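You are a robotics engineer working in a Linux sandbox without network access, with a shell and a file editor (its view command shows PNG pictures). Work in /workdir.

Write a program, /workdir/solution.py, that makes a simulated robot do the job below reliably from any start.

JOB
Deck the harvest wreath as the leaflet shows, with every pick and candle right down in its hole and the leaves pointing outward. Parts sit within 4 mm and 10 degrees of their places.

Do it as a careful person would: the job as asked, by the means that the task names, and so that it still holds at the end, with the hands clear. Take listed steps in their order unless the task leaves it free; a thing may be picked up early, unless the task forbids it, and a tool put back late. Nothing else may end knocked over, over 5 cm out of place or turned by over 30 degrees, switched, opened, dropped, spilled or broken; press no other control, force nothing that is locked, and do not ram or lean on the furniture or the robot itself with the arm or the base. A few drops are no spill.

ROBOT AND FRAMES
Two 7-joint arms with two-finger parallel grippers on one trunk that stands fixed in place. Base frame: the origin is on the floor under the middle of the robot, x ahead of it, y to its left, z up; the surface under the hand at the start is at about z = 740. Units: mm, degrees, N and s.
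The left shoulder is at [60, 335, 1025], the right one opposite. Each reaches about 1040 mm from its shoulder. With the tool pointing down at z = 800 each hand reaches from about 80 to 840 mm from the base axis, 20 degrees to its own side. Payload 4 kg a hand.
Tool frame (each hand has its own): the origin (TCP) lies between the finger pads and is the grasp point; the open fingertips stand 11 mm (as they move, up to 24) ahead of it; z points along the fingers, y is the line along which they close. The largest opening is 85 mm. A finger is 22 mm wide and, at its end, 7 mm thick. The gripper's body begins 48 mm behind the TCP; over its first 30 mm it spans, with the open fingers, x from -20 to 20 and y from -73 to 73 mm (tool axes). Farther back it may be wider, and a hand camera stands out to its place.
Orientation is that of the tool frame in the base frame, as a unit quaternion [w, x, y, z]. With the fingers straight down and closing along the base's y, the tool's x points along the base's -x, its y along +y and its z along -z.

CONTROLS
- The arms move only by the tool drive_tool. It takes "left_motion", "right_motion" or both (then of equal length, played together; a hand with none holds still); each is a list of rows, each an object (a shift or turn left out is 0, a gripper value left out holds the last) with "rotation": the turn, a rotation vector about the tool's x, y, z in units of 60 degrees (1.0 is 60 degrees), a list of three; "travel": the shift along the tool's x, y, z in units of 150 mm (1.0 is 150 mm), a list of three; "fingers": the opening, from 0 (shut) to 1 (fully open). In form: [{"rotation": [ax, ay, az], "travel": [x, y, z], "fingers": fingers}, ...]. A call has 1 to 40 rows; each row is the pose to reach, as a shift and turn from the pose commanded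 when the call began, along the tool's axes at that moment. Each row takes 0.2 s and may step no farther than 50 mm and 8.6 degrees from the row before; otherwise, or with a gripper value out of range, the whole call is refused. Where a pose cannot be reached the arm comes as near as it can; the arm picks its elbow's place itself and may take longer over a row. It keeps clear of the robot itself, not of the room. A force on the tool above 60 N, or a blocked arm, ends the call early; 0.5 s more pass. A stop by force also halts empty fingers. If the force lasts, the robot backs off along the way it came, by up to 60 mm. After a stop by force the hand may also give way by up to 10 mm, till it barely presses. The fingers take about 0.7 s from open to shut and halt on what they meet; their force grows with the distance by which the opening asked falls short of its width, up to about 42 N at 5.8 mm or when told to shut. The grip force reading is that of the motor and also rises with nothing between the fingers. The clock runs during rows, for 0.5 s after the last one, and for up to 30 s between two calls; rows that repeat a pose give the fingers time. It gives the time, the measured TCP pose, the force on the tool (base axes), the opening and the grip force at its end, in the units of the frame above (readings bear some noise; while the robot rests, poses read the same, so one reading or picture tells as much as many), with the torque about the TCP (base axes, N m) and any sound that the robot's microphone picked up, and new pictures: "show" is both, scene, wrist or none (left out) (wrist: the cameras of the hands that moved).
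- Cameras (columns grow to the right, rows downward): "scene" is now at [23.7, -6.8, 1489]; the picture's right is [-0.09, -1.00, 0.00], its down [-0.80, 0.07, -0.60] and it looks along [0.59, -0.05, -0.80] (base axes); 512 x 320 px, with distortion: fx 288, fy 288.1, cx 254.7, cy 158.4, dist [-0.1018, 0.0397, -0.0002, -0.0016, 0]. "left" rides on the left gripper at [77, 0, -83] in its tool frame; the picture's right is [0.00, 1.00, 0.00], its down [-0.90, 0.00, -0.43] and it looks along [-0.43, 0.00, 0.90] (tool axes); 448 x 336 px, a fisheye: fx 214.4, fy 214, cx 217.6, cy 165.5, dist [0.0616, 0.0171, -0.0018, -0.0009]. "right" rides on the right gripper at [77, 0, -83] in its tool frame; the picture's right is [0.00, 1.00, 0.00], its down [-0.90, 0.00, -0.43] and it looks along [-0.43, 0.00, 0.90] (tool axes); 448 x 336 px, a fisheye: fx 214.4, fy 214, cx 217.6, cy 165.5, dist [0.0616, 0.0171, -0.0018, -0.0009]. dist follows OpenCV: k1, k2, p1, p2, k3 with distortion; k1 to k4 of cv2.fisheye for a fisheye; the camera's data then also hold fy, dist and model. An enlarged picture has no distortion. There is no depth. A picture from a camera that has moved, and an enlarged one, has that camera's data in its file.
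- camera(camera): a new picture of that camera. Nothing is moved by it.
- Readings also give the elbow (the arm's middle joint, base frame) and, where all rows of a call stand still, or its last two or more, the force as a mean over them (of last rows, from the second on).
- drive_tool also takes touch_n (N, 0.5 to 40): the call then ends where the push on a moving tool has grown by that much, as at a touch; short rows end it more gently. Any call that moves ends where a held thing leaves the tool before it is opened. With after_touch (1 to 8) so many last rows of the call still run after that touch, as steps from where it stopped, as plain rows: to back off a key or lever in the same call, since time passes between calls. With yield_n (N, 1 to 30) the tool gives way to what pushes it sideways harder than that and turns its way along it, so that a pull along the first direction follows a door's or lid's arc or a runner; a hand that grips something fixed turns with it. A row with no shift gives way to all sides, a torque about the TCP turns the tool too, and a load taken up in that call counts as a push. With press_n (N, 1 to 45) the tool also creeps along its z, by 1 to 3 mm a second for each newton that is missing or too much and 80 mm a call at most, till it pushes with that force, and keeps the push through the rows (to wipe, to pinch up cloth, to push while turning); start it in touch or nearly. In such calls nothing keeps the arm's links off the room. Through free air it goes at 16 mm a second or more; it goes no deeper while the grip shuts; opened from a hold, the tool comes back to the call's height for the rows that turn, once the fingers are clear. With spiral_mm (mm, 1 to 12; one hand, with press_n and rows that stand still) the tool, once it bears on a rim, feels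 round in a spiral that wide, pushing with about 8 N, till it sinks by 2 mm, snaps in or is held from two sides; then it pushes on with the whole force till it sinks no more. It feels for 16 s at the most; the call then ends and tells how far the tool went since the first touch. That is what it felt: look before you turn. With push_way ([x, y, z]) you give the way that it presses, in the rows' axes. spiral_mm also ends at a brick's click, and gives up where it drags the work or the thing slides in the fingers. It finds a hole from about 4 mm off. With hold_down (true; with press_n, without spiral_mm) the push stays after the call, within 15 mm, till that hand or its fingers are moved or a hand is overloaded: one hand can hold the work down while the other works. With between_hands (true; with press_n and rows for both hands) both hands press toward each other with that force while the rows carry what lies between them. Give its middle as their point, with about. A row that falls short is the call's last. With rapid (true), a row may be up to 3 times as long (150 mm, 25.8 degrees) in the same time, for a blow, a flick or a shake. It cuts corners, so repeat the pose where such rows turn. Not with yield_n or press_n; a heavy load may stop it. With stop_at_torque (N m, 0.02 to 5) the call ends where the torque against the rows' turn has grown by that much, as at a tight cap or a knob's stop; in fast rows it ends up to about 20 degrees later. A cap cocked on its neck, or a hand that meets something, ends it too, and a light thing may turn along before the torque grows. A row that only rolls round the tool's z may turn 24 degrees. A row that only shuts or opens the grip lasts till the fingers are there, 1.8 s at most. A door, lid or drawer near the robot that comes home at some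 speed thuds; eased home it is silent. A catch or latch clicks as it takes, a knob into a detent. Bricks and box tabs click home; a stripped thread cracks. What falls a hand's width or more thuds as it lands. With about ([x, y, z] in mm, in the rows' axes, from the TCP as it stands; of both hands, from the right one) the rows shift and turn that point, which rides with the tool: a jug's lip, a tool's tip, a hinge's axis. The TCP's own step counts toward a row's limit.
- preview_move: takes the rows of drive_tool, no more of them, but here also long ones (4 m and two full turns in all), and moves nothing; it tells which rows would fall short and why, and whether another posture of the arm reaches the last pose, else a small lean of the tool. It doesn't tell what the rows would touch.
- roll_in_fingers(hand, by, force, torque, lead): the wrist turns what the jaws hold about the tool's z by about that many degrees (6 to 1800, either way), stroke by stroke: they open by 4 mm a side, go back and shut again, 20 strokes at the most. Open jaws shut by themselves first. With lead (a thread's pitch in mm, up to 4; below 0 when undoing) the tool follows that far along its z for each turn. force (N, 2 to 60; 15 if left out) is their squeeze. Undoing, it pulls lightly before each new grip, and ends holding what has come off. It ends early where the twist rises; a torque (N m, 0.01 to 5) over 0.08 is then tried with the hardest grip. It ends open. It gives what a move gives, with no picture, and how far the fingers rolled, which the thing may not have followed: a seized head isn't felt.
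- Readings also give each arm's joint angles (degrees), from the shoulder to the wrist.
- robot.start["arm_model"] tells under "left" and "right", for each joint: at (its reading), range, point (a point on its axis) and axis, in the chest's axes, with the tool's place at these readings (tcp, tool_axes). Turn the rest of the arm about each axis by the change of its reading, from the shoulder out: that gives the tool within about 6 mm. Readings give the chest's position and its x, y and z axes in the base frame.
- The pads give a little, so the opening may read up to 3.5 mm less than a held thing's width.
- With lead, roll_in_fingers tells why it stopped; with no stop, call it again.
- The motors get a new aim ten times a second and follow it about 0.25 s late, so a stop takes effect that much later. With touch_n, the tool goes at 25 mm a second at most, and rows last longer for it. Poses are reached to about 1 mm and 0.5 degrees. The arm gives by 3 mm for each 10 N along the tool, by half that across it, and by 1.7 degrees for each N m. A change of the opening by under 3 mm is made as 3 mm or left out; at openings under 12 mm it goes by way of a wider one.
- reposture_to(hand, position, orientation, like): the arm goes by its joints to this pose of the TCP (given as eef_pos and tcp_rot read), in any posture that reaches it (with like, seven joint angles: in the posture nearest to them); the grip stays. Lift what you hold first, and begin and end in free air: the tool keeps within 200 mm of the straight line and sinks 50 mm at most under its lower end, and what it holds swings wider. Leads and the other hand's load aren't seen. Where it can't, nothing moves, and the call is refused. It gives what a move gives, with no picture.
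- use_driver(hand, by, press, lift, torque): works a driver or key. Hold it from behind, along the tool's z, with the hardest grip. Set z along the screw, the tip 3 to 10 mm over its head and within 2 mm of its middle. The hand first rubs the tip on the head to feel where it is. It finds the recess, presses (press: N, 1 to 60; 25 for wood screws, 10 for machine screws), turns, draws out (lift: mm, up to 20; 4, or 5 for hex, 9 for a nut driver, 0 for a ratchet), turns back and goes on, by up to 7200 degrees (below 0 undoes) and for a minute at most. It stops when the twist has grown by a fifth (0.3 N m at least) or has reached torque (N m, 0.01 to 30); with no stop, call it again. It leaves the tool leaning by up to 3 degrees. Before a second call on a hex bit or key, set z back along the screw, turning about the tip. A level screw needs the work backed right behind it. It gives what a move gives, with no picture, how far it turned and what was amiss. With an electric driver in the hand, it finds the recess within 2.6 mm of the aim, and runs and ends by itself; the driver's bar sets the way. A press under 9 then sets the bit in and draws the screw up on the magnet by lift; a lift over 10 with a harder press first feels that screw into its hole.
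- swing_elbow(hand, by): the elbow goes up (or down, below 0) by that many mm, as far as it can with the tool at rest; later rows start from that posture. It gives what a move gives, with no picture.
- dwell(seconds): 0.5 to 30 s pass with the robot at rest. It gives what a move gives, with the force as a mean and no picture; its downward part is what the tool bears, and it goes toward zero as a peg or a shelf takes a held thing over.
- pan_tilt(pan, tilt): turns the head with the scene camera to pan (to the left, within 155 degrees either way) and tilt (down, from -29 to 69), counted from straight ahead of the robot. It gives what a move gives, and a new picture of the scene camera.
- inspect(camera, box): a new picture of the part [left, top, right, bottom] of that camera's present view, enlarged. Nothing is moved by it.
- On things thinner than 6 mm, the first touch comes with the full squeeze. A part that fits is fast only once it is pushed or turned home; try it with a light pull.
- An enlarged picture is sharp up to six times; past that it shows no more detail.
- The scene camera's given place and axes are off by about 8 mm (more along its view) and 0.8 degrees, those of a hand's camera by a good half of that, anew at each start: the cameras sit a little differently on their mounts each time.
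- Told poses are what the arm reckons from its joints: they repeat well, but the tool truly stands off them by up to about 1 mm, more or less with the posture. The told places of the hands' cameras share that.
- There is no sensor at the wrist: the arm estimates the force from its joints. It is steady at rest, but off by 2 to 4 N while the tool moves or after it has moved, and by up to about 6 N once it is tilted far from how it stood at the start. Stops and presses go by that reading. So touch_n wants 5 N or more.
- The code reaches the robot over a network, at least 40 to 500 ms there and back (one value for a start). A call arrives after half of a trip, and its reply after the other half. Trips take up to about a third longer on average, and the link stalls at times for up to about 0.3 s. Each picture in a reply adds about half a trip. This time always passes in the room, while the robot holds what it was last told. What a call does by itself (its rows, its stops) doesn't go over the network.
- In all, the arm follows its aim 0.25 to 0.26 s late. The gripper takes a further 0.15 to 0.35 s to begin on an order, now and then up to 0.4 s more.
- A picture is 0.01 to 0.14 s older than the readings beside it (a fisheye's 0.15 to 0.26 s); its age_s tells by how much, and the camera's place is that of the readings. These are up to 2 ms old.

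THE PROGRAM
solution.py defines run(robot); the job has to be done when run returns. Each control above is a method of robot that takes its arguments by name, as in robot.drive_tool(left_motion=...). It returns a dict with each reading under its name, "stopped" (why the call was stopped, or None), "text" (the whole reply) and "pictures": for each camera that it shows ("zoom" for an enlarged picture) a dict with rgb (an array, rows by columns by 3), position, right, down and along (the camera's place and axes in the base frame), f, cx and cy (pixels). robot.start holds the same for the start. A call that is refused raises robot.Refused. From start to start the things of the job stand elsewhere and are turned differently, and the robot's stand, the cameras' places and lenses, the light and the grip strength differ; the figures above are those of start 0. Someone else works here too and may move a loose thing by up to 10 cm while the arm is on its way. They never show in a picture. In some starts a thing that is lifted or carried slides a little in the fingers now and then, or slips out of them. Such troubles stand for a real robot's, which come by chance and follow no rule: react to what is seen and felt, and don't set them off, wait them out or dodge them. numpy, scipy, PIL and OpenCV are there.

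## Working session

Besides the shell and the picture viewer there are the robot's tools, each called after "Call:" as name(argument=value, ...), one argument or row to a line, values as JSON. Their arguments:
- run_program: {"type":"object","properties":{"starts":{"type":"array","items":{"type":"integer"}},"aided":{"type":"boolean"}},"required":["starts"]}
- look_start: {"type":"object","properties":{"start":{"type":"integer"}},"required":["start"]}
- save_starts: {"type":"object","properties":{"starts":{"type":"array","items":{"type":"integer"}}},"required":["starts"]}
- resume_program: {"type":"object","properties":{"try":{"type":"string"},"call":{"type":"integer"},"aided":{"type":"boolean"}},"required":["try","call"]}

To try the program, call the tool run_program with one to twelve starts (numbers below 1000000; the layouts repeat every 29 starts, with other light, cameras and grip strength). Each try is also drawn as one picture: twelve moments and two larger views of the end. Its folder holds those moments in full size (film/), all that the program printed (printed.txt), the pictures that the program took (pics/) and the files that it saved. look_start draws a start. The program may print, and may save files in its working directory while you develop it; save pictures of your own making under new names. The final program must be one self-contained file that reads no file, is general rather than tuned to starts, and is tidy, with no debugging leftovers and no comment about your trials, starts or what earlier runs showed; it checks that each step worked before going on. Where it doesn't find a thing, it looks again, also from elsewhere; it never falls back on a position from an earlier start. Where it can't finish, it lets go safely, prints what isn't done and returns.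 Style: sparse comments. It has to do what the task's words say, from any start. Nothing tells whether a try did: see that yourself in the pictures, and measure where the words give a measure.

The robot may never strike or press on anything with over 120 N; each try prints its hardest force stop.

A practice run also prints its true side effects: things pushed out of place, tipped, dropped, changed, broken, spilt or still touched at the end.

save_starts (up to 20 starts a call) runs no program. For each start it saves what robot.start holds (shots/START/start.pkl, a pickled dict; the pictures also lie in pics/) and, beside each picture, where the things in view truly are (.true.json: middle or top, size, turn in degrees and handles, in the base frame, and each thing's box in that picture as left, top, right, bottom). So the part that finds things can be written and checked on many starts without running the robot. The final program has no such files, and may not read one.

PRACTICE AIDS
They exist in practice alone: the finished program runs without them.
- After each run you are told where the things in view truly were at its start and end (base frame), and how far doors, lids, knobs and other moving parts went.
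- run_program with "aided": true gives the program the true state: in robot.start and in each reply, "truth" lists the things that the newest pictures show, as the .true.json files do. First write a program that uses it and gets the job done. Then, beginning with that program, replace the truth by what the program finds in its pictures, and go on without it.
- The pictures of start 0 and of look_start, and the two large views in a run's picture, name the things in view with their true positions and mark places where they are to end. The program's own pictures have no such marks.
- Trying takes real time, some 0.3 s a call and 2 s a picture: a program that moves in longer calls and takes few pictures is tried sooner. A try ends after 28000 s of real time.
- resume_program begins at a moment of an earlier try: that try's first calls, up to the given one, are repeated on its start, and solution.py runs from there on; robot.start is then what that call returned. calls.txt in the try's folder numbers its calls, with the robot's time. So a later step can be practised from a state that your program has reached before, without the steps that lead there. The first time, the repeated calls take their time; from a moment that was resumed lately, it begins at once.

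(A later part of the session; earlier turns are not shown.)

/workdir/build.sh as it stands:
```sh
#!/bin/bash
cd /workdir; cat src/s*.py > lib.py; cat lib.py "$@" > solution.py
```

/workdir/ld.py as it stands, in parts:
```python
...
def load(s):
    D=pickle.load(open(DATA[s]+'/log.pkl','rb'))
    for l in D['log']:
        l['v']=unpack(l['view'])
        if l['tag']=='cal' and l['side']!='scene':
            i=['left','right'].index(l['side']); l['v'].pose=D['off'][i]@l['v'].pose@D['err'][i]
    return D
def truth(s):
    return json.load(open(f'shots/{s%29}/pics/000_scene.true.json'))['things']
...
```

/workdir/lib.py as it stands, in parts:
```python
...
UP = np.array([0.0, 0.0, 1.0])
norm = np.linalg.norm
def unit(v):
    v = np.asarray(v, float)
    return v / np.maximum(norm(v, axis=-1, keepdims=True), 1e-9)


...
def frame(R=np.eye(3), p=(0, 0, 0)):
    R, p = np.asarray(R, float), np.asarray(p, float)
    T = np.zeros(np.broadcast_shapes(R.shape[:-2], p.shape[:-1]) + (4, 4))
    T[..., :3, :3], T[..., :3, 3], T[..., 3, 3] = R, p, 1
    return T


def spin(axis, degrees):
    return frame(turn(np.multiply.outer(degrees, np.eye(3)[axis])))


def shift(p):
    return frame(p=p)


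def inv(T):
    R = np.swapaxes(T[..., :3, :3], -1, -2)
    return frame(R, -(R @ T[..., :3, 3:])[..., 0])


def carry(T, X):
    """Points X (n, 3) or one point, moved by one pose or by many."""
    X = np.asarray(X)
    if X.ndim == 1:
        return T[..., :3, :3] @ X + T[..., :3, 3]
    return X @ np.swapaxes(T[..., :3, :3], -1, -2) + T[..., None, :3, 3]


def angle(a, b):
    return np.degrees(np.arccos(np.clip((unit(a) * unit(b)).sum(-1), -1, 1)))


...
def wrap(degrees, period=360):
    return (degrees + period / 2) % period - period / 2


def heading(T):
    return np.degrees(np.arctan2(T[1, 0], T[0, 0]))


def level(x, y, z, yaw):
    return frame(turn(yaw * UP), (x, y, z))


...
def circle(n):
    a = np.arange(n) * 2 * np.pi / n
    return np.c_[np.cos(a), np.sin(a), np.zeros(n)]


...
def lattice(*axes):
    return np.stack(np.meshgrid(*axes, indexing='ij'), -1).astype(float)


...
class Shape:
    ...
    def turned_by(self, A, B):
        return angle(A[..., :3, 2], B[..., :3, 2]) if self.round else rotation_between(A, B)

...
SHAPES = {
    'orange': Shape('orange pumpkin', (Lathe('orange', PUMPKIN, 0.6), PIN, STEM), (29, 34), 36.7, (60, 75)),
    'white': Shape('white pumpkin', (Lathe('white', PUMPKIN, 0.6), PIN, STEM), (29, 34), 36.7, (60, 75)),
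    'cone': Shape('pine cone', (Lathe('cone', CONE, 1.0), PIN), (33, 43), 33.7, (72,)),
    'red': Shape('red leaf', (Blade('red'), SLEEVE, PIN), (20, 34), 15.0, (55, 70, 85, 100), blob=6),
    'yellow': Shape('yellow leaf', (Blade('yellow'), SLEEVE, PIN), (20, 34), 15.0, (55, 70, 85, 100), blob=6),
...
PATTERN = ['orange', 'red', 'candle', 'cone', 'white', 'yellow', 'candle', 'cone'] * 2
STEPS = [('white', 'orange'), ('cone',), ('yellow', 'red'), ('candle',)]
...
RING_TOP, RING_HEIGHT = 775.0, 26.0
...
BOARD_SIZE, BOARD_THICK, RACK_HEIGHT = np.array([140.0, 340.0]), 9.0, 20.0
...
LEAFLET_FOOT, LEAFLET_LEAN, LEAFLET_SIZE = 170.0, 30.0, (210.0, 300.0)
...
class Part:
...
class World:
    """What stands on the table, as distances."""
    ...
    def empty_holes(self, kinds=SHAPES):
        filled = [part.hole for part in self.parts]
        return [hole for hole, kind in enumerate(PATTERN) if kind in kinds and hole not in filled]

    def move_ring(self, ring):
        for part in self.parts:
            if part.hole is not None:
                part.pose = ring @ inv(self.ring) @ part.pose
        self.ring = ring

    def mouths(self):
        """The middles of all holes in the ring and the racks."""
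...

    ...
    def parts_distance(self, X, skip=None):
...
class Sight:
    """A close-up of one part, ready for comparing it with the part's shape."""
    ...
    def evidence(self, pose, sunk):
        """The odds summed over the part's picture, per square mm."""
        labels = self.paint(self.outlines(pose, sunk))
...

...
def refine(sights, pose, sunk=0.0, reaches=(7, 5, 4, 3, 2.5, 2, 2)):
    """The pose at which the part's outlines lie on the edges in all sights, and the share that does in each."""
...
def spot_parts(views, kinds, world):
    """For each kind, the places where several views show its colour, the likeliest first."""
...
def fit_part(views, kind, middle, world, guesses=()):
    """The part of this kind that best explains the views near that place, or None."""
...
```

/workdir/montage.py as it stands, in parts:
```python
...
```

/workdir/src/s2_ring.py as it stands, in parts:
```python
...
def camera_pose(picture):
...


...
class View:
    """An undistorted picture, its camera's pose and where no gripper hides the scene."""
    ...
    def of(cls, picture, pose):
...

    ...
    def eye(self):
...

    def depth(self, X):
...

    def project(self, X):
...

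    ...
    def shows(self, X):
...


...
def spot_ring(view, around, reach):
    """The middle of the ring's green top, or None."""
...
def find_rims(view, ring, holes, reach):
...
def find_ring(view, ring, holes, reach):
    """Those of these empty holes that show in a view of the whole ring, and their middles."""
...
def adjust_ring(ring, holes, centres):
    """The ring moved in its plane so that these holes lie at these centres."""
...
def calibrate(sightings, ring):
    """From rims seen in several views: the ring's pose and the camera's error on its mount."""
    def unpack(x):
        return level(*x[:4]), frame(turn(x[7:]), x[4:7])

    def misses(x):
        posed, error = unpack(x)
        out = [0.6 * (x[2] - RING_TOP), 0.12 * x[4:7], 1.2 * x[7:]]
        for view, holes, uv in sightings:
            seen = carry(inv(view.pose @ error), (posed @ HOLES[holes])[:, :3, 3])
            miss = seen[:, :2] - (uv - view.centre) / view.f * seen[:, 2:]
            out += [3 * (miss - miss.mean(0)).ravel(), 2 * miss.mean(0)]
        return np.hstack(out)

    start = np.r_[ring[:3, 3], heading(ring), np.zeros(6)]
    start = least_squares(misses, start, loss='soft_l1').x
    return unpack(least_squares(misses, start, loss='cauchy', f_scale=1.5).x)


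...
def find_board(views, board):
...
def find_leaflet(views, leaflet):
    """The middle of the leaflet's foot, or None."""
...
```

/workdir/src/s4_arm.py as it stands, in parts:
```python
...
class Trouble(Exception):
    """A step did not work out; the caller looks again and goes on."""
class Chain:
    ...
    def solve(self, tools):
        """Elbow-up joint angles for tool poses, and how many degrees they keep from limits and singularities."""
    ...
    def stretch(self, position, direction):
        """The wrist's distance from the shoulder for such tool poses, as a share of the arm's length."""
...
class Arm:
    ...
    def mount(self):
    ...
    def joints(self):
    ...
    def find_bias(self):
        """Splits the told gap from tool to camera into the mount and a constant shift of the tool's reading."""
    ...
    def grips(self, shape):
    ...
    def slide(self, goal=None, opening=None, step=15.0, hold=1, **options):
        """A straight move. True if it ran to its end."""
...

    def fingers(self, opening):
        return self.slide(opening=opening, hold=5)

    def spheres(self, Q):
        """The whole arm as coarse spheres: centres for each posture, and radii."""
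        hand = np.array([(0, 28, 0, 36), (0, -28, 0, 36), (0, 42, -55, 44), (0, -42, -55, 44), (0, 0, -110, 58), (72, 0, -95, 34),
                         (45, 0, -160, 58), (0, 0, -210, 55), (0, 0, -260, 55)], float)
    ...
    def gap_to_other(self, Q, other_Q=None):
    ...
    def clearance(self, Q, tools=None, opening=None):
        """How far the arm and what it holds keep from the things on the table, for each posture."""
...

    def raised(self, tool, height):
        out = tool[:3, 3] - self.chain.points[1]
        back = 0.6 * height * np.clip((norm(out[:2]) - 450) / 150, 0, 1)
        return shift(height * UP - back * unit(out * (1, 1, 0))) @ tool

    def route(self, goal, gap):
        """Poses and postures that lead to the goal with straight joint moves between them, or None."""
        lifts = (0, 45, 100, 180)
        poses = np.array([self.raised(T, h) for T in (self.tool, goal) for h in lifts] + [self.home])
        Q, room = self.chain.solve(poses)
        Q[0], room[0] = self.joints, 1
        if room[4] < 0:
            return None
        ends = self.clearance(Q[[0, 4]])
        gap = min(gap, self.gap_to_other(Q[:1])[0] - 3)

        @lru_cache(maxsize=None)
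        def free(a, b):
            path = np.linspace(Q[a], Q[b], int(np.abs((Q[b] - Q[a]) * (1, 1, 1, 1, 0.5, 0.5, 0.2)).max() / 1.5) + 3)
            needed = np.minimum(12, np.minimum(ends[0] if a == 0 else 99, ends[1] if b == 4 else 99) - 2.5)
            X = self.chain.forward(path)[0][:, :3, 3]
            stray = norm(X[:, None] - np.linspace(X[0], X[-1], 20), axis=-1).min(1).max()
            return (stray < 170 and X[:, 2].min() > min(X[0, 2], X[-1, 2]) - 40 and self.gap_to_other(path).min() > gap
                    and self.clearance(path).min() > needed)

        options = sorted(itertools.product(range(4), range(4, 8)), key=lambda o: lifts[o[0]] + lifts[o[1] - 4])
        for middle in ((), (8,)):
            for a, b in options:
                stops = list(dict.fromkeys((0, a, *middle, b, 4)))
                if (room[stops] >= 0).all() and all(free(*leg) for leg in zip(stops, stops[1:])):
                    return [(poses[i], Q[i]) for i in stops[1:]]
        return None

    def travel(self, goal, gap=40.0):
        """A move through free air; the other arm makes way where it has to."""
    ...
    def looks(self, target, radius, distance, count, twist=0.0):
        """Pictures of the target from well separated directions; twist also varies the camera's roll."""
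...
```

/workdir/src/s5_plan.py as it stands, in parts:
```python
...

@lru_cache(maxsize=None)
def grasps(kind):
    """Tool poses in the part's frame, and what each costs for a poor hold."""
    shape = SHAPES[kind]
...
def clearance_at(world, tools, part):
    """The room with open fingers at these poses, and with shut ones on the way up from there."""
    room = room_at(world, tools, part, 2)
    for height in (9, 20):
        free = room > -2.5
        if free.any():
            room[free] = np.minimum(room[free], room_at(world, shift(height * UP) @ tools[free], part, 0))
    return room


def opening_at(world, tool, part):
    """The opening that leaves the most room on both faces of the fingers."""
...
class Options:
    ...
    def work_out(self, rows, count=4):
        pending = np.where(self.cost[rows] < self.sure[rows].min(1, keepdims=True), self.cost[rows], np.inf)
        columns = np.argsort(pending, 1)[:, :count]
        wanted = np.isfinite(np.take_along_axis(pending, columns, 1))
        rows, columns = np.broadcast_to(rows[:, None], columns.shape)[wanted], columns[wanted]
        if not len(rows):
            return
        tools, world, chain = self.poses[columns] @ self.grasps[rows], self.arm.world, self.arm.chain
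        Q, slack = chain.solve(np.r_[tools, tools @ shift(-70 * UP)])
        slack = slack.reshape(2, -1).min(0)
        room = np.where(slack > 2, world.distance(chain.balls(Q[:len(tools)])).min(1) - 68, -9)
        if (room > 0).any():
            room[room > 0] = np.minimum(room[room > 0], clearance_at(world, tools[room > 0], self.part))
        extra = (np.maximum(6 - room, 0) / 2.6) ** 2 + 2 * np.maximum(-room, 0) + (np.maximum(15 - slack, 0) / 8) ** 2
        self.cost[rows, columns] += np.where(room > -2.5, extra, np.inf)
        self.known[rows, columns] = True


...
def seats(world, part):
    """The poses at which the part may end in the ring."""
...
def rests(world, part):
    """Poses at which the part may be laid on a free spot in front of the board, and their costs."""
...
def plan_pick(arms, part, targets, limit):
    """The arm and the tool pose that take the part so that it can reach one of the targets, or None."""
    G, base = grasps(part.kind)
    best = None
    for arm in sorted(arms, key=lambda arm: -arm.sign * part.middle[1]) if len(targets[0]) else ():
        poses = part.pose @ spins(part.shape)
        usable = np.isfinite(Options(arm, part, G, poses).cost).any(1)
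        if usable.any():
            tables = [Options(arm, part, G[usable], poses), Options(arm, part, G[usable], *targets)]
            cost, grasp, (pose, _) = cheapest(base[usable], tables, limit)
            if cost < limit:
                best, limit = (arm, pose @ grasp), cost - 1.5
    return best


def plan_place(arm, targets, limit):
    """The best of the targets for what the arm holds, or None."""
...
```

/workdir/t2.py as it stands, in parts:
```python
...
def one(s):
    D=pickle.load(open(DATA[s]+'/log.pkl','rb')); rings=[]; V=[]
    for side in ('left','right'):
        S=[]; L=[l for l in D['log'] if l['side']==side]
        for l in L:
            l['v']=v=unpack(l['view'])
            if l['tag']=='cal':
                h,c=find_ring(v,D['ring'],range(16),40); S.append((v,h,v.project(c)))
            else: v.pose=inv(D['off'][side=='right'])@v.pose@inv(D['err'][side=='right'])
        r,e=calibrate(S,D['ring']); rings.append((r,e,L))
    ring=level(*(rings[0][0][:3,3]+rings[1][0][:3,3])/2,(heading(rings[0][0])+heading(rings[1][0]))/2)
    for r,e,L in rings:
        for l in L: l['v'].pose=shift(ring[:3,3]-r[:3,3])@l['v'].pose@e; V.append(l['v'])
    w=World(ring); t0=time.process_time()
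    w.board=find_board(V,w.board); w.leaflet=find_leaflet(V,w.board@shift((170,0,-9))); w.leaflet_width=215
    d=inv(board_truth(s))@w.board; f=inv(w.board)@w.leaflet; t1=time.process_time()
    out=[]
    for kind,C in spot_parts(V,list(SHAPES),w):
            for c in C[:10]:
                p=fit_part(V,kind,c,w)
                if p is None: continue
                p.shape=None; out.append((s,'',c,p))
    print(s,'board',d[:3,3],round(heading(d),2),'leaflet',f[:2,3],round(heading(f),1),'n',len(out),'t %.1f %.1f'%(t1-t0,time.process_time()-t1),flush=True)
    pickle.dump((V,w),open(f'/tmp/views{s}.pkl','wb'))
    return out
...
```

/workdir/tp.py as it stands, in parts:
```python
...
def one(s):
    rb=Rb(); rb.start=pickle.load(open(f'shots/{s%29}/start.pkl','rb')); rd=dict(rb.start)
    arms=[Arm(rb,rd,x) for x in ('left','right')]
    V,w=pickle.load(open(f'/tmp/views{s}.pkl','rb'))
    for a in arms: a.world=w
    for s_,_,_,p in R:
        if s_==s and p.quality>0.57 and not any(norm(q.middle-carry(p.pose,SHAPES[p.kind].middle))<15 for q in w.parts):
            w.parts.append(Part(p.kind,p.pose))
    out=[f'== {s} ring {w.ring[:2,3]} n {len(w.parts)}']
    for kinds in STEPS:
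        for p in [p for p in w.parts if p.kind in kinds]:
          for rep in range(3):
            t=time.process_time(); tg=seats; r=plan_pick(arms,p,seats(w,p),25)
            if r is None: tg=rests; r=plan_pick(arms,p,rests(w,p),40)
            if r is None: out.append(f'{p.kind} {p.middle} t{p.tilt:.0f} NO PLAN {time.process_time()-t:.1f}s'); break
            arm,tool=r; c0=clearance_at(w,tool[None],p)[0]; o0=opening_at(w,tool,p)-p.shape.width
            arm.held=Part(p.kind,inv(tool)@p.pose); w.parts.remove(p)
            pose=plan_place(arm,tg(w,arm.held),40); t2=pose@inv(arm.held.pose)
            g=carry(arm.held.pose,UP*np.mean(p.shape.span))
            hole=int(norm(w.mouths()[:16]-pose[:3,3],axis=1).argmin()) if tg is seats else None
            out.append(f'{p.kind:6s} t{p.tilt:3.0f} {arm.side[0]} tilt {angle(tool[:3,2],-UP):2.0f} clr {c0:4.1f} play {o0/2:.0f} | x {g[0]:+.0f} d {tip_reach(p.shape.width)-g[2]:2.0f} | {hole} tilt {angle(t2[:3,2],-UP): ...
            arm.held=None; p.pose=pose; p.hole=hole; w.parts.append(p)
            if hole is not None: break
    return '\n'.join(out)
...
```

```bash
cd /workdir && export OMP_NUM_THREADS=1 OPENBLAS_NUM_THREADS=1 && python - <<'EOF'
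from ld import *
print([(s,truth(s)[0]['yaw']) for s in range(29)])
s=open('src/s5_plan.py').read()
s=s.replace("free = room > -2.5","free = room > TIGHTEST").replace("np.where(room > -2.5, extra","np.where(room > TIGHTEST, extra")
s=s.replace("\n@lru_cache(maxsize=None)\ndef grasps","\nTIGHTEST, APPROACH = -3.5, 70.0\n\n\n@lru_cache(maxsize=None)\ndef grasps")
s=s.replace('''np.r_[tools, tools @ shift(-70 * UP)])
        slack = slack.reshape(2, -1).min(0)''','''np.r_[tools, tools @ shift(-APPROACH * UP), shift(40 * UP) @ tools])
        slack = slack.reshape(3, -1).min(0)''')
s=s.replace('''    """The arm and the tool pose that take the part so that it can reach one of the targets, or None."""''','''    """The arm and the grasp that take the part so that it can reach one of the targets, or None."""''')
s=s.replace("best, limit = (arm, pose @ grasp), cost - 1.5","best, limit = (arm, inv(part.pose) @ pose @ grasp), cost - 1.5")
open('src/s5_plan.py','w').write(s)
s=open('tp.py').read().replace("arm,tool=r;","arm,tool=r; tool=p.pose@tool;"); open('tp.py','w').write(s)

s=open('src/s2_ring.py').read()
s=s.replace('''    """From rims seen in several views: the ring's pose and the camera's error on its mount."""''','''    """From rims seen in several views: the ring's pose, the camera's error on its mount and the worst miss."""''')
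s=s.replace('''    return unpack(least_squares(misses, start, loss='cauchy', f_scale=1.5).x)''','''    fit = least_squares(misses, start, loss='cauchy', f_scale=1.5)
    return *unpack(fit.x), np.abs(fit.fun[7:]).max() / 2''')
open('src/s2_ring.py','w').write(s)
s=open('t2.py').read().replace("r,e=calibrate","r,e,_=calibrate"); open('t2.py','w').write(s)

s=open('src/s4_arm.py').read()
s=s.replace('''    def raised(self, tool, height):
        out = tool[:3, 3] - self.chain.points[1]
        back = 0.6 * height * np.clip((norm(out[:2]) - 450) / 150, 0, 1)
        return shift(height * UP - back * unit(out * (1, 1, 0))) @ tool
''','''    def raised(self, tool, height):
        """The pose lifted, and drawn toward the shoulder as far as the arm's length asks for."""
        inward = unit((self.chain.points[1] - tool[:3, 3]) * (1, 1, 0))
        poses = shift(height * UP + np.outer(np.arange(0, 150, 5), inward)) @ tool
        return poses[np.argmax(self.chain.stretch(poses[:, :3, 3], poses[:, :3, 2]) < 0.975)]
''')
s=s.replace('''        poses = np.array([self.raised(T, h) for T in (self.tool, goal) for h in lifts] + [self.home])''',
'''        poses = np.array([self.raised(T, h) if h else T for T in (self.tool, goal) for h in lifts] + [self.home])''')
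s=s.replace('''    def fingers(self, opening):
        return self.slide(opening=opening, hold=5)
''','''    def fingers(self, opening):
        return self.slide(opening=opening, hold=5)

    def withdraw(self, distance):
        return self.slide(self.tool @ shift(-distance * UP), step=10.0)
''')
open('src/s4_arm.py','w').write(s)
EOF
cat > src/s6_setup.py <<'EOF'
# ---------------------------------------------------------------- finding things

class Bench:
    """Finds the ring, the board and the parts, and keeps the world up to date."""

    def __init__(self, robot):
        self.robot = robot
        readings = dict(robot.start)
        self.arms = left, right = [Arm(robot, readings, side) for side in ('left', 'right')]
        left.other, right.other = right, left
        self.head = robot.start['pictures']['scene']
        self.use(World(level(620, 0, RING_TOP, 0)))

    def use(self, world):
        self.world = world
        for arm in self.arms:
            arm.world = world

    def nearest_arm(self, point):
        return self.arms[int(point[1] < 0)]

    def missing(self, kinds=SHAPES):
        known = [part.kind for part in self.world.parts]
        return [kind for kind in kinds if known.count(kind) < PATTERN.count(kind)]

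    def overview(self, target, radius):
        """An enlarged picture from the head."""
        head = self.head
        x = carry(inv(camera_pose(head)), target)
        size = np.array(head['rgb'].shape[1::-1])
        middle = np.clip(x[:2] / x[2] * head['f'] + (head['cx'], head['cy']), 30, size - 30)
        half = head['f'] * radius / x[2] * np.array([1, 0.625])
        box = np.r_[np.maximum(middle - half, 0), np.minimum(middle + half, size)]
        picture = self.robot.inspect(camera='scene', box=np.round(box).astype(int).tolist())['pictures']['zoom']
        return View.of(picture, camera_pose(picture))

    def first_look(self):
        ahead = self.world.ring[:3, 3]
        for pan in (None, 0, 25, -25):
            if pan is not None:
                for arm in self.arms:
                    arm.travel(arm.home)
                self.head = self.robot.pan_tilt(pan=pan, tilt=50)['pictures']['scene']
            middle = spot_ring(self.overview(ahead, 600), ahead, 350)
            if middle is not None:
                return self.use(World(shift(middle)))
        raise Trouble('the ring was not found')

    def calibrate(self, arm):
        arm.offset = arm.error = np.eye(4)
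        sightings = []
        for view in arm.looks(self.world.ring[:3, 3], 145, 300, 9, twist=0.3):
            holes, centres = find_ring(view, self.world.ring, range(16), 110)
            if len(holes) < 11:
                continue
            self.world.ring = adjust_ring(self.world.ring, holes, centres)
            sightings.append((view, holes, view.project(centres)))
            if len(sightings) >= 4:
                ring, error, miss = calibrate(sightings[-4:], self.world.ring)
                if miss < 3:
                    arm.error = error
                    arm.find_bias()
                    return ring
        return None

    def set_up(self):
        for arm in self.arms:
            arm.fingers(85)
        for _ in range(3):
            self.first_look()
            left, right = rings = [self.calibrate(arm) for arm in self.arms]
            if left is not None and right is not None and norm(left[:3, 3] - right[:3, 3]) < 6:
                break
        else:
            raise Trouble("the ring's holes were not found")
        self.use(World(level(*np.mean(rings, 0)[:3, 3], heading(left) + wrap(heading(right) - heading(left), 90) / 2)))
        for arm, ring in zip(self.arms, rings):
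            arm.offset = shift(self.world.ring[:3, 3] - ring[:3, 3])
        self.survey()

    def survey(self):
        world, views = self.world, []
        for distance in (310, 400):
            for arm in self.arms[::-1]:
                for x, y, radius in ((-125, 255, 150), (75, 225, 125)):
                    views += arm.looks(carry(world.board, (x, y * arm.sign, 10)), radius * distance / 310, distance, 3)
            board = find_board(views, world.board)
            if board is not None:
                break
        else:
            raise Trouble('the board was not found')
        world.board, world.leaflet = board, board @ inv(world.board) @ world.leaflet
        leaflet = find_leaflet(views, world.leaflet)
        if leaflet is not None:
            world.leaflet, world.leaflet_width = leaflet, LEAFLET_SIZE[0] + 5
        self.take_in(views, self.missing())
        self.search(SHAPES, carry(world.board, (-BOARD_SIZE[0] - 60, 0, 0)))

    def add(self, part):
        """Takes a part into the world if the pictures leave no doubt and its place is not another's."""
        if part is None or part.quality < 0.55 or part.evidence < 600:
            return False
        if any(norm(other.middle - part.middle) < 14 for other in self.world.parts):
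            return False
        self.world.parts.append(part)
        return True

    def take_in(self, views, kinds):
        doubtful = []
        for kind, spots in spot_parts(views, kinds, self.world) if kinds else ():
            for spot in spots[:12]:
                if self.missing([kind]) and self.world.parts_distance(spot[None])[0] > 3:
                    part = fit_part(views, kind, spot, self.world)
                    if part and not self.add(part) and part.quality > 0.3 and part.evidence > 300:
                        doubtful.append(part)
        for part in sorted(doubtful, key=lambda part: -part.evidence)[:4]:
            if self.missing([part.kind]) and self.world.parts_distance(part.middle[None])[0] > 3:
                self.add(self.examine(part))

    def examine(self, part):
        """The part as it shows in new close views of its place, or None."""
        views = list(self.nearest_arm(part.middle).looks(part.middle, part.shape.radius + 45, 220, 3))
        return fit_part(views, part.kind, part.middle, self.world, [part.pose])

    def search(self, kinds, around):
        """Looks over the table, nearest places first, till no part of these kinds is missing."""
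        around = np.r_[around[:2], self.world.table + 20]
        tiles = carry(self.world.board, lattice((-320, -120, 80), np.arange(-440, 441, 220), [10]).reshape(-1, 3))
        for middle in [around, *tiles[np.argsort(norm(tiles - around, axis=1))]]:
            if self.missing(kinds):
                self.take_in(list(self.nearest_arm(middle).looks(middle, 160, 320, 3)), self.missing(kinds))

    def find_again(self, part):
        if part in self.world.parts:
            self.world.parts.remove(part)
        if not self.add(self.examine(part)):
            self.search([part.kind], part.middle)

    def follow_ring(self, view):
        """Corrects the ring's pose by the empty holes in the view. False if they are not where they were."""
        world = self.world
        shown = [hole for hole in world.empty_holes() if view.shows(world.mouths()[hole] + 12 * circle(8)).all()]
        holes, centres = find_rims(view, world.ring, shown, 5)
        if len(holes) < max(len(shown) / 3, 1):
            return False
        world.move_ring(adjust_ring(world.ring, holes, centres))
        return True

    def find_ring_again(self, arm):
        world = self.world
        for view in arm.looks(world.ring[:3, 3], 230, 340, 4):
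            holes, centres = find_ring(view, world.ring, world.empty_holes(), 130)
            if len(holes) >= max(len(world.empty_holes()) / 2, 1):
                middle = spot_ring(view, world.ring[:3, 3], 130)
                return world.move_ring(adjust_ring(shift(middle - world.ring[:3, 3]) @ world.ring, holes, centres))
        raise Trouble('the ring was not found again')

EOF
cat > src/s7_job.py <<'EOF'
# ---------------------------------------------------------------- the job

def in_tool_frame(view, tool):
    return View(view.rgb, view.f, view.centre, inv(tool) @ view.pose, view.open)


def apart_in(view, shape, A, B):
    """How far (mm) two poses of a part lie apart in the picture."""
    points = np.outer(shape.pieces[0].profile[:, 1], UP) if shape.round else shape.surface[::5]
    a, b = carry(A, points), carry(B, points)
    return (norm(view.project(a) - view.project(b), axis=1) * view.depth(a) / view.f).max()


class Decker(Bench):
    """Takes the parts one by one, measures them in the fingers and sets them in."""

    def pick(self, arm, part, grasp):
        shape, world = part.shape, self.world
        arm.fingers(opening_at(world, part.pose @ grasp, part))
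        arm.travel(part.pose @ grasp @ shift(-APPROACH * UP))
        sight = Sight(arm.shoot(part.middle, shape.radius + 25), shape, part.middle, 0.5, slack=0.05)
        for old in part.sights:
            old.slack = 1.0
        sunk = world.sunk(part.pose)
        pose, shares = refine(part.sights + [sight], part.pose, sunk, (4, 3, 2.5, 2, 2))
        dbg('pregrasp', part.kind, shares, carry(pose, shape.middle) - part.middle, shape.turned_by(pose, part.pose), view=(sight, pose, sunk))
        if shares[-1] < 0.5 or norm(carry(pose, shape.middle) - part.middle) > 4:
            raise Trouble(f'the {shape.name} has moved')
        anchor = np.mean(shape.span) * UP
        tool = shift(carry(pose, anchor) - carry(part.pose, anchor)) @ part.pose @ grasp
        part.pose = pose
        arm.slide(tool @ shift(-35 * UP))
        if not arm.slide(tool, touch_n=12) and norm(arm.tool[:3, 3] - tool[:3, 3]) > 3:
            raise Trouble(f'the fingers met something at the {shape.name}')
        arm.fingers(0)
        dbg('grip', arm.opening, arm.readings[arm.side + '_contact_force'], (inv(tool) @ arm.tool)[:3, 3])
        if not arm.grips(shape):
            raise Trouble(f'the fingers missed the {shape.name}')
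        held = inv(arm.tool) @ pose
        arm.held = Part(part.kind, shift((0, -carry(held, anchor)[1], 0)) @ held)
        world.parts.remove(part)
        if not arm.slide(shift((sunk + 20) * UP) @ arm.tool, step=6.0):
            raise Trouble(f'the {shape.name} did not come free')

    def station(self, arm):
        """Where the hand shows its part, and from where the other hand looks at it."""
        place = self.world.board @ shift((-BOARD_SIZE[0] - 75, 0, 130))
        tools = place @ spin(2, np.array([0.0, 180.0])) @ spin(1, 180.0)
        Q, slack = arm.chain.solve(np.r_[tools @ spin(2, 45.0), tools @ spin(2, -45.0)])
        tool = tools[np.argmax(slack.reshape(2, -1).min(0))]
        sight = place[:3, :3] @ unit((0, arm.sign, -0.32))
        camera = frame(np.c_[unit(np.cross(sight, UP)), unit(np.cross(sight, np.cross(sight, UP))), sight], place[:3, 3] - 25 * UP - 205 * sight)
        return tool, camera @ spin(0, -24.0) @ inv(arm.other.mount)

    def own_sight(self, arm):
        part = arm.held
        view = arm.shoot(carry(arm.tool, part.middle), part.shape.radius + 25)
        return Sight(in_tool_frame(view, arm.tool), part.shape, part.middle, 0.35, slack=0.15)

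    def measure(self, arm):
        """Finds how the part lies in the fingers."""
        part, shape = arm.held, arm.held.shape
        tool, post = self.station(arm)
        sights = []
        for twist in (-35.0, 35.0):
            arm.travel(tool @ spin(2, twist))
            arm.other.travel(post, gap=8)
            view = arm.other.shoot(carry(arm.tool, part.middle), shape.radius + 25)
            sights.append(Sight(in_tool_frame(view, arm.tool), shape, part.middle, 0.4, slack=0.7))
        sights.append(self.own_sight(arm))
        pivot = shift(carry(part.pose, np.mean(shape.span) * UP))
        fits = []
        for lean in (0, 20, -20, 45, -45, 75, -75):
            pose, shares = refine(sights, pivot @ spin(1, float(lean)) @ inv(pivot) @ part.pose, 0, (9, 7, 5, 4, 3, 2, 2, 1.5))
            fits.append((sum(sight.evidence(pose, 0) for sight in sights), shares.mean(), pose))
            dbg('measure', lean, shares, pose[:3, 3] - part.pose[:3, 3], shape.turned_by(pose, part.pose))
            if shares.mean() > 0.7:
                fits = fits[-1:]
                break
        _, quality, pose = max(fits, key=lambda fit: fit[0])
        for sight in sights: dbg(view=(sight, pose, 0))
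        if quality < 0.45:
            raise Trouble(f'the {shape.name} was not made out in the fingers')
        part.pose, part.sights = pose, sights

    def has_slid(self, arm):
        part, now = arm.held, self.own_sight(arm)
        poses = [refine([sight], part.pose, 0, (4, 3, 2, 1.5))[0] for sight in (part.sights[-1], now)]
        dbg('slid', apart_in(now.view, part.shape, *poses), view=(now, poses[1], 0))
        return apart_in(now.view, part.shape, *poses) > 1.2

    def let_go(self, arm):
        part = arm.held
        part.pose, part.sights, arm.held = arm.tool @ part.pose, [], None
        self.world.parts.append(part)
        arm.fingers(opening_at(self.world, arm.tool, part))
        dbg('released', arm.opening, arm.readings[arm.side + '_contact_force'])
        arm.withdraw(APPROACH)
        return part

    def insert(self, arm, seat):
        """Sets the held part in. False if it is still in the fingers."""
        world, part = self.world, arm.held
        hole = norm(world.mouths() - seat[:3, 3], axis=1).argmin()
        in_ring = inv(world.ring) @ seat @ inv(part.pose)
        tool = world.ring @ in_ring
        arm.travel(arm.raised(tool @ shift(-90 * UP), 90 * (1 + tool[2, 2])))
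        before = world.mouths()[hole]
        if not self.follow_ring(arm.shoot(world.mouths()[hole], 105)):
            dbg('ring lost')
            self.find_ring_again(arm)
            return False
        dbg('ring', world.mouths()[hole] - before)
        if self.has_slid(arm):
            return False
        tool = world.ring @ in_ring
        above = shift((part.shape.depth + 14) * UP) @ tool
        arm.travel(above)
        arm.slide(shift((part.shape.depth + 5) * UP) @ tool, hold=2)
        ran = arm.slide(tool, touch_n=9)
        dbg('insert', hole, ran, arm.tool[:3, 3] - tool[:3, 3], arm.readings[arm.side + '_contact_force'])
        if arm.tool[2, 3] - tool[2, 3] > 2:
            reply = arm.call(self.robot.drive_tool, **{arm.side + '_motion': [{}] * 5}, press_n=14, spiral_mm=4, push_way=(-arm.tool[2, :3]).tolist())
            dbg('spiral', reply['stopped'], arm.tool[:3, 3] - tool[:3, 3], arm.readings[arm.side + '_contact_force'], reply['text'][:300])
            short = arm.tool[2, 3] - tool[2, 3]
            arm.slide(shift(4 * UP) @ arm.tool)
            if short > 3:
                arm.slide(shift(UP * (above[2, 3] - arm.tool[2, 3] + 4)) @ arm.tool, step=6.0)
                return False
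        self.let_go(arm).hole = hole
        part.pose = seat = world.ring @ in_ring @ inv(inv(world.ring @ in_ring) @ world.ring @ inv(world.ring) @ world.seat(hole))if 0 else world.seat(hole)
        sight = Sight(arm.shoot(part.middle, part.shape.radius + 25), part.shape, part.middle, 0.5)
        pose, shares = refine([sight], seat, part.shape.depth, (4, 3, 2, 2))
        dbg('placed', shares, apart_in(sight.view, part.shape, pose, seat), view=(sight, pose, part.shape.depth))
        if shares[0] < 0.4 or apart_in(sight.view, part.shape, pose, seat) > 4:
            self.review(part)
        return True

    def lay_down(self, arm):
        world, part = self.world, arm.held
        pose = plan_place(arm, rests(world, part), 40)
        if pose is None:
            tool = self.station(arm)[0]
            tool = shift(UP * (world.table + 3 - carry(tool, np.r_[carry(part.pose, part.shape.surface), [25 * UP]])[:, 2].min())) @ tool
        else:
            tool = pose @ inv(part.pose)
        arm.travel(shift(30 * UP) @ tool)
        arm.slide(tool, touch_n=7)
        self.find_again(self.let_go(arm))

    def note_seat(self, part):
        """Marks the part as done if it sits as it should in a hole of its kind."""
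        part.hole = None
        for hole in self.world.empty_holes([part.kind]):
            seat = self.world.seat(hole)
            off = norm(carry(seat, part.shape.middle) - part.middle)
            if off < 8: dbg('seat', part.kind, hole, carry(seat, part.shape.middle) - part.middle, part.shape.turned_by(seat, part.pose), part.quality)
            if off < (3 if part.shape.round else 4) and (part.shape.round or part.shape.turned_by(seat, part.pose) < 7):
                part.hole = hole
        return part.hole is not None

    def review(self, part):
        self.find_again(part)
        for other in self.world.parts:
            if other.hole is None:
                self.note_seat(other)

    def check(self):
        """Looks the wreath over. What does not sit right counts as loose again."""
        world = self.world
        arm = min(self.arms, key=lambda arm: norm(arm.tool[:3, 3] - world.ring[:3, 3]))
        views = list(arm.looks(world.ring[:3, 3] + 20 * UP, 165, 310, 3))
        if world.empty_holes() and not any(self.follow_ring(view) for view in views):
            self.find_ring_again(arm)
        for part in [part for part in world.parts if part.hole is not None]:
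            seat = world.seat(part.hole)
            middle = carry(seat, part.shape.middle)
            sights = [Sight(view, part.shape, middle, 0.5, slack=0.5) for view in views]
            part.pose, shares = refine(sights, seat, part.shape.depth)
            part.quality, part.sights = shares.mean(), sights
            if part.quality < 0.4 or not self.note_seat(part):
                self.review(part)

    def fill(self, kinds):
        """Brings one loose part of these kinds into the ring, or at least into a better pose."""
        world = self.world
        loose = [part for part in world.parts if part.kind in kinds and part.hole is None]
        part = self.busy_with = min(loose, key=lambda part: (self.tries[part.kind], -np.sign(part.middle[1]) * self.last.sign, part.tilt))
        limit = (12 if part.shape.round else 24) + 3 * self.tries[part.kind]
        self.tries[part.kind] += 1
        plan = plan_pick(self.arms, part, seats(world, part), limit) or plan_pick(self.arms, part, rests(world, part), 60)
        if plan is None:
            raise Trouble(f'no way to take the {part.shape.name}')
        arm = self.last = plan[0]
        dbg('PICK', part.kind, part.middle, part.tilt, arm.side, angle((part.pose @ plan[1])[:3, 2], -UP), clearance_at(world, (part.pose @ plan[1])[None], part))
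        self.pick(arm, part, plan[1])
        for _ in range(4):
            self.measure(arm)
            seat = plan_place(arm, seats(world, arm.held), limit)
            if seat is None:
                break
            if self.insert(arm, seat):
                self.tries[part.kind] = 0
                return
        dbg('lay down')
        self.lay_down(arm)

    def make_safe(self):
        """Empties the hands and draws them back. Gives the parts whose place is in doubt."""
        doubtful = [self.busy_with] if self.busy_with in self.world.parts else []
        for arm in self.arms:
            if arm.held and not arm.grips(arm.held.shape):
                part, arm.held = arm.held, None
                part.pose = arm.tool @ part.pose
                part.pose[2, 3] += self.world.table + 20 - part.middle[2]
                doubtful.append(part)
            if arm.held:
                self.lay_down(arm)
            elif arm.clearance(arm.joints[None])[0] < 12:
                arm.fingers(arm.opening + 10)
                arm.withdraw(APPROACH)
        return doubtful

    def deck(self):
        self.tries, self.last, self.busy_with = dict.fromkeys(SHAPES, 0), self.arms[0], None
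        self.set_up()
        kinds, troubled = [], False
        for step in STEPS:
            kinds += step
            for _ in range(20):
                try:
                    if troubled:
                        troubled = False
                        for part in self.make_safe():
                            self.review(part)
                    if not any(part.kind in kinds and part.hole is None for part in self.world.parts):
                        self.check()
                    if not any(part.kind in kinds and part.hole is None for part in self.world.parts):
                        break
                    self.fill(kinds)
                except Trouble as trouble:
                    print(f'Looking again: {trouble}')
                    troubled = True


def run(robot):
    decker = Decker(robot)
    try:
        decker.deck()
        for arm in decker.arms:
            arm.travel(arm.home)
    except Trouble as trouble:
        print(f'Stopped: {trouble}')
    left = [SHAPES[PATTERN[hole]].name for hole in decker.world.empty_holes()]
    print('Not in place: ' + ', '.join(left) if left else 'The wreath is decked.')

EOF
python - <<'EOF'
s=open('/workdir/src/s7_job.py').read()
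import re
s=re.sub(r"part.pose = seat = world.ring @ in_ring @ inv\(inv.*","part.pose = seat = world.seat(hole)",s)
open('/workdir/src/s7_job.py','w').write(s)
EOF
cat > dev.py <<'EOF'

# ---- dev only
import pickle, time, traceback
np.set_printoptions(precision=2,suppress=True,linewidth=220)
LOG=[]; FITS=[]; OUT=open('dbg.txt','w'); STATE={}
def pack(v):
    return dict(jpg=cv2.imencode('.jpg',np.clip(v.rgb,0,255).astype(np.uint8),[1,97,cv2.IMWRITE_JPEG_SAMPLING_FACTOR,cv2.IMWRITE_JPEG_SAMPLING_FACTOR_444])[1],f=v.f,centre=v.centre,pose=v.pose.copy(),open=cv2.imencode('.png',v.open)[1])
def dbg(*a,view=None):
    t=STATE['d'].arms[0].readings['t']
    if view is not None:
        s,pose,sunk=view; kind=[k for k in SHAPES if SHAPES[k] is s.shape][0]
        FITS.append(dict(view=pack(s.view),pose=pose,sunk=sunk,kind=kind,t=t,tag=a[0] if a else 'measure',slack=s.slack,grain=s.grain))
    if a:
        f=lambda x: ('%.2f'%x if isinstance(x,(float,np.floating)) else str(np.array(x)) if isinstance(x,list) else str(x))
        OUT.write('%5.0f c%3.0f v%d f%d '%(t,time.process_time(),len(LOG),len(FITS))+' '.join(map(f,a))+'\n'); OUT.flush()
_shoot=Arm.shoot
def shoot(self,target,radius):
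    v=_shoot(self,target,radius)
    import sys
    tag=[f.name for f in traceback.extract_stack() if f.name not in('shoot','looks')][-1]
    LOG.append(dict(view=pack(v),side=self.side,target=np.array(target),radius=radius,t=self.readings['t'],tool=self.tool,other=self.other.tool,opening=self.opening,oopening=self.other.opening,tag=tag,error=self.error.copy()))
    return v
Arm.shoot=shoot
_init=Bench.__init__
def init(self,robot): _init(self,robot); STATE['d']=self
Bench.__init__=init
_tinit=Trouble.__init__
def tinit(self,*a): _tinit(self,*a); dbg('TROUBLE',*a)
Trouble.__init__=tinit
_call=Arm.call
def call(self,control,**k):
    def c(**k):
        r=control(**k)
        if r['stopped'] or 'reach' in r['text']: dbg('  stop',self.side,r['stopped'],'REACH' if 'reach' in r['text'] else '',self.tool[:3,3])
        return r
    return _call(self,c,**k)
Arm.call=call
_add=Bench.add
def add(self,p):
    r=_add(self,p)
    if p is not None and (not r or self.arms[0].readings['t']>STATE.get('surveyed',1e9)): dbg('add',r,p.kind,p.middle,p.tilt,p.quality,p.evidence)
    return r
Bench.add=add
_su=Bench.set_up
def set_up(self):
    _su(self); STATE['surveyed']=self.arms[0].readings['t']; w=self.world
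    dbg('set up',w.ring[:3,3],heading(w.ring),len(w.parts),*[a.bias[:3,3] for a in self.arms],*[a.offset[:3,3] for a in self.arms])
    STATE['w0']=dict(ring=w.ring,board=w.board,leaflet=w.leaflet,parts=[(p.kind,p.pose) for p in w.parts])
Bench.set_up=set_up
_run=run
def run(robot):
    try:
        _run(robot)
        d=STATE['d']
        if 1:
            v=d.overview(carry(d.world.leaflet@spin(1,30.),np.array([0,0,150.])),260); cv2.imwrite('leaflet.jpg',np.clip(v.rgb,0,255).astype(np.uint8)[...,::-1])
            v=d.overview(d.world.ring[:3,3],230); cv2.imwrite('end.jpg',np.clip(v.rgb,0,255).astype(np.uint8)[...,::-1])
    finally:
        w=STATE['d'].world; dbg('END')
        pickle.dump(dict(log=LOG,fits=FITS,w0=STATE.get('w0'),ring=w.ring,parts=[(p.kind,p.pose,p.hole) for p in w.parts]),open('log.pkl','wb'))
EOF
./build.sh dev.py && python - <<'EOF'
from ld import *
class Rb: pass
for s in (29,38,51):
    rb=Rb(); rb.start=pickle.load(open(f'shots/{s%29}/start.pkl','rb'))
    d=Decker(rb); V,w=pickle.load(open(f'/tmp/views{s}.pkl','rb')); d.use(w)
    for arm in d.arms:
        tool,post=d.station(arm)
        Q,r=arm.chain.solve(tool@spin(2,np.array([-35.,35]))); Q2,r2=arm.other.chain.solve(post[None])
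        print(s,arm.side,tool[:3,3].round(),tool[:3,0].round(1),r.round(),Q.round()[0],'| post',post[:3,3].round(),post[:3,2].round(2),r2.round(),Q2.round(),arm.gap_to_other(Q,Q2).round(),arm.other.clearance(Q2).round())
EOF
```

```text
[(0, -90.0), (1, -90.0), (2, -90.0), (3, -90.0), (4, 85.0), (5, -93.0), (6, -90.0), (7, -90.0), (8, 2.0), (9, -90.0), (10, 5.0), (11, -91.0), (12, -90.0), (13, -90.0), (14, -90.0), (15, -90.0), (16, -90.0), (17, -90.0), (18, -91.0), (19, -90.0), (20, -89.0), (21, -90.0), (22, -90.0), (23, 179.0), (24, -92.0), (25, -90.0), (26, -90.0), (27, 178.0), (28, -90.0)]
29 left [391.  -6. 880.] [ 1.  0. -0.] [48. 48.] [  17.   41.  -47.   94.   34.   60. -110.] | post [ 392. -143.  820.] [-0.    0.96 -0.28] [0.] [[-44.  71. -34. 121. -54.  42. 167.]] [57. 57.] [32.]
29 right [391.  -6. 880.] [ 1.  0. -0.] [46. 46.] [ 15.  40. -47.  96.  34.  59. -39.] | post [391. 131. 820.] [ 0.   -0.96 -0.28] [1.] [[-45.  73. -38. 122. -53.  38. 166.]] [57. 57.] [32.]
38 left [489. -71. 880.] [ 1. -0. -0.] [45. 45.] [  23.   53.  -43.   68.   35.   72. -100.] | post [ 489. -208.  820.] [ 0.    0.96 -0.28] [16.] [[-41.  69. -29. 100. -45.  60. 151.]] [57. 57.] [32.]
38 right [489. -71. 880.] [ 1. -0. -0.] [53. 53.] [  6.  43. -43.  88.  32.  61. -22.] | post [490.  66. 820.] [-0.   -0.96 -0.28] [16.] [[-33.  76. -44. 105. -51.  38. 151.]] [57. 57.] [32.]
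51 left [ 389. -115.  879.] [ 1.  0. -0.] [48. 48.] [  30.   50.  -47.   76.   37.   69. -114.] | post [ 389. -251.  820.] [-0.    0.96 -0.28] [4.] [[-49.  65. -21. 113. -43.  62. 163.]] [57. 57.] [32.]
51 right [ 389. -115.  879.] [ 1.  0. -0.] [32. 32.] [  1.  32. -46. 110.  29.  51. -27.] | post [389.  22. 819.] [ 0.   -0.96 -0.28] [-4.] [[-42.  95. -65. 124.  -2.   4. 112.]] [57. 58.] [32.]
```

```bash
cd /workdir && export OMP_NUM_THREADS=1 OPENBLAS_NUM_THREADS=1 && python - <<'EOF'
s=open('src/s7_job.py').read()
a=s.index("    def station"); b=s.index("    def own_sight")
s=s[:a]+'''    def station(self, arm):
        """Where the hand shows its part, and from where the other hand looks at it."""
        place, other = carry(self.world.board, (-BOARD_SIZE[0] - 75, 0, 130)), arm.other
        yaw, down, roll = lattice((90, 70, 50), (18, 26), (0, 30, -30, 60, -60)).reshape(-1, 3).T
        sights = shift(place - 25 * UP) @ spin(2, yaw * arm.sign) @ spin(1, 90 + down) @ spin(2, roll - 90)
        posts = sights @ shift(-205 * UP) @ spin(0, -24.0) @ inv(other.mount)
        Q, slack = other.chain.solve(posts)
        best = np.argmax(np.minimum(slack, 25) + 2 * np.minimum(other.clearance(Q), 25) - down / 2 - np.abs(roll) / 10 + yaw / 20)
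        tools = shift(place) @ spin(2, yaw[best] * arm.sign + np.array([90, -90])) @ spin(1, 180.0)
        slack = arm.chain.solve(np.r_[tools @ spin(2, 35.0), tools @ spin(2, -35.0)])[1]
        return tools[np.argmax(slack.reshape(2, -1).min(0))], posts[best]

'''+s[b:]
open('src/s7_job.py','w').write(s)
EOF
./build.sh dev.py && python - <<'EOF'
from ld import *
class Rb: pass
for s in (29,38,51):
    rb=Rb(); rb.start=pickle.load(open(f'shots/{s%29}/start.pkl','rb'))
    d=Decker(rb); V,w=pickle.load(open(f'/tmp/views{s}.pkl','rb')); d.use(w)
    for arm in d.arms:
        tool,post=d.station(arm)
        Q,r=arm.chain.solve(tool@spin(2,np.array([-35.,35]))); Q2,r2=arm.other.chain.solve(post[None])
        print(s,arm.side,tool[:3,3].round(),tool[:3,0].round(1),r.round(),Q.round()[0],'| post',post[:3,3].round(),post[:3,2].round(2),post[:3,0].round(2),r2.round(),Q2.round(),arm.gap_to_other(Q,Q2).round(),arm.other.clearance(Q2).round())
EOF
```

```text
29 left [391.  -6. 880.] [ 1. -0. -0.] [48. 48.] [  17.   41.  -47.   94.   34.   60. -110.] | post [ 456. -131.  856.] [-0.02  0.95 -0.3 ] [-0.86  0.13  0.48] [20.] [[ -37.   64.  -34.  111.  -53.   50. -147.]] [34. 54.] [32.]
29 right [391.  -6. 880.] [ 1.  0. -0.] [46. 46.] [ 15.  40. -47.  96.  34.  59. -39.] | post [456. 119. 856.] [-0.02 -0.95 -0.3 ] [-0.87 -0.13  0.48] [21.] [[ -36.   65.  -36.  111.  -54.   48. -146.]] [54. 34.] [32.]
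38 left [489. -71. 880.] [ 1. -0. -0.] [45. 45.] [  23.   53.  -43.   68.   35.   72. -100.] | post [ 452. -205.  830.] [ 0.01  0.96 -0.29] [0.5  0.24 0.83] [34.] [[-43.  66. -28. 108. -48.  58. 126.]] [63. 50.] [32.]
38 right [489. -71. 880.] [ 1.  0. -0.] [53. 53.] [  6.  43. -43.  88.  32.  61. -22.] | post [489.  69. 840.] [-0.   -0.91 -0.42] [-0.   -0.42  0.91] [22.] [[-34.  69. -50. 108. -42.  30. 136.]] [52. 52.] [32.]
51 left [ 389. -115.  879.] [ 1. -0. -0.] [48. 48.] [  30.   50.  -47.   76.   37.   69. -114.] | post [ 352. -248.  831.] [ 0.01  0.96 -0.29] [0.5  0.24 0.83] [22.] [[-51.  63. -19. 120. -44.  60. 139.]] [62. 49.] [32.]
51 right [ 389. -115.  879.] [ 1.  0. -0.] [32. 32.] [  1.  32. -46. 110.  29.  51. -27.] | post [427.  19. 829.] [-0.01 -0.96 -0.29] [-0.5  -0.24  0.83] [4.] [[-39.  89. -64. 117. -21.  12. 156.]] [63. 50.] [32.]
```

```bash
cd /workdir && python - <<'EOF'
s=open('src/s7_job.py').read()
s=s.replace("carry(self.world.board, (-BOARD_SIZE[0] - 75, 0, 130)), arm.other","carry(self.world.board, (-BOARD_SIZE[0] - 75, 0, 130)) * (1, 0, 1), arm.other")
open('src/s7_job.py','w').write(s)
EOF
./build.sh dev.py
```

```text
(no output)
```

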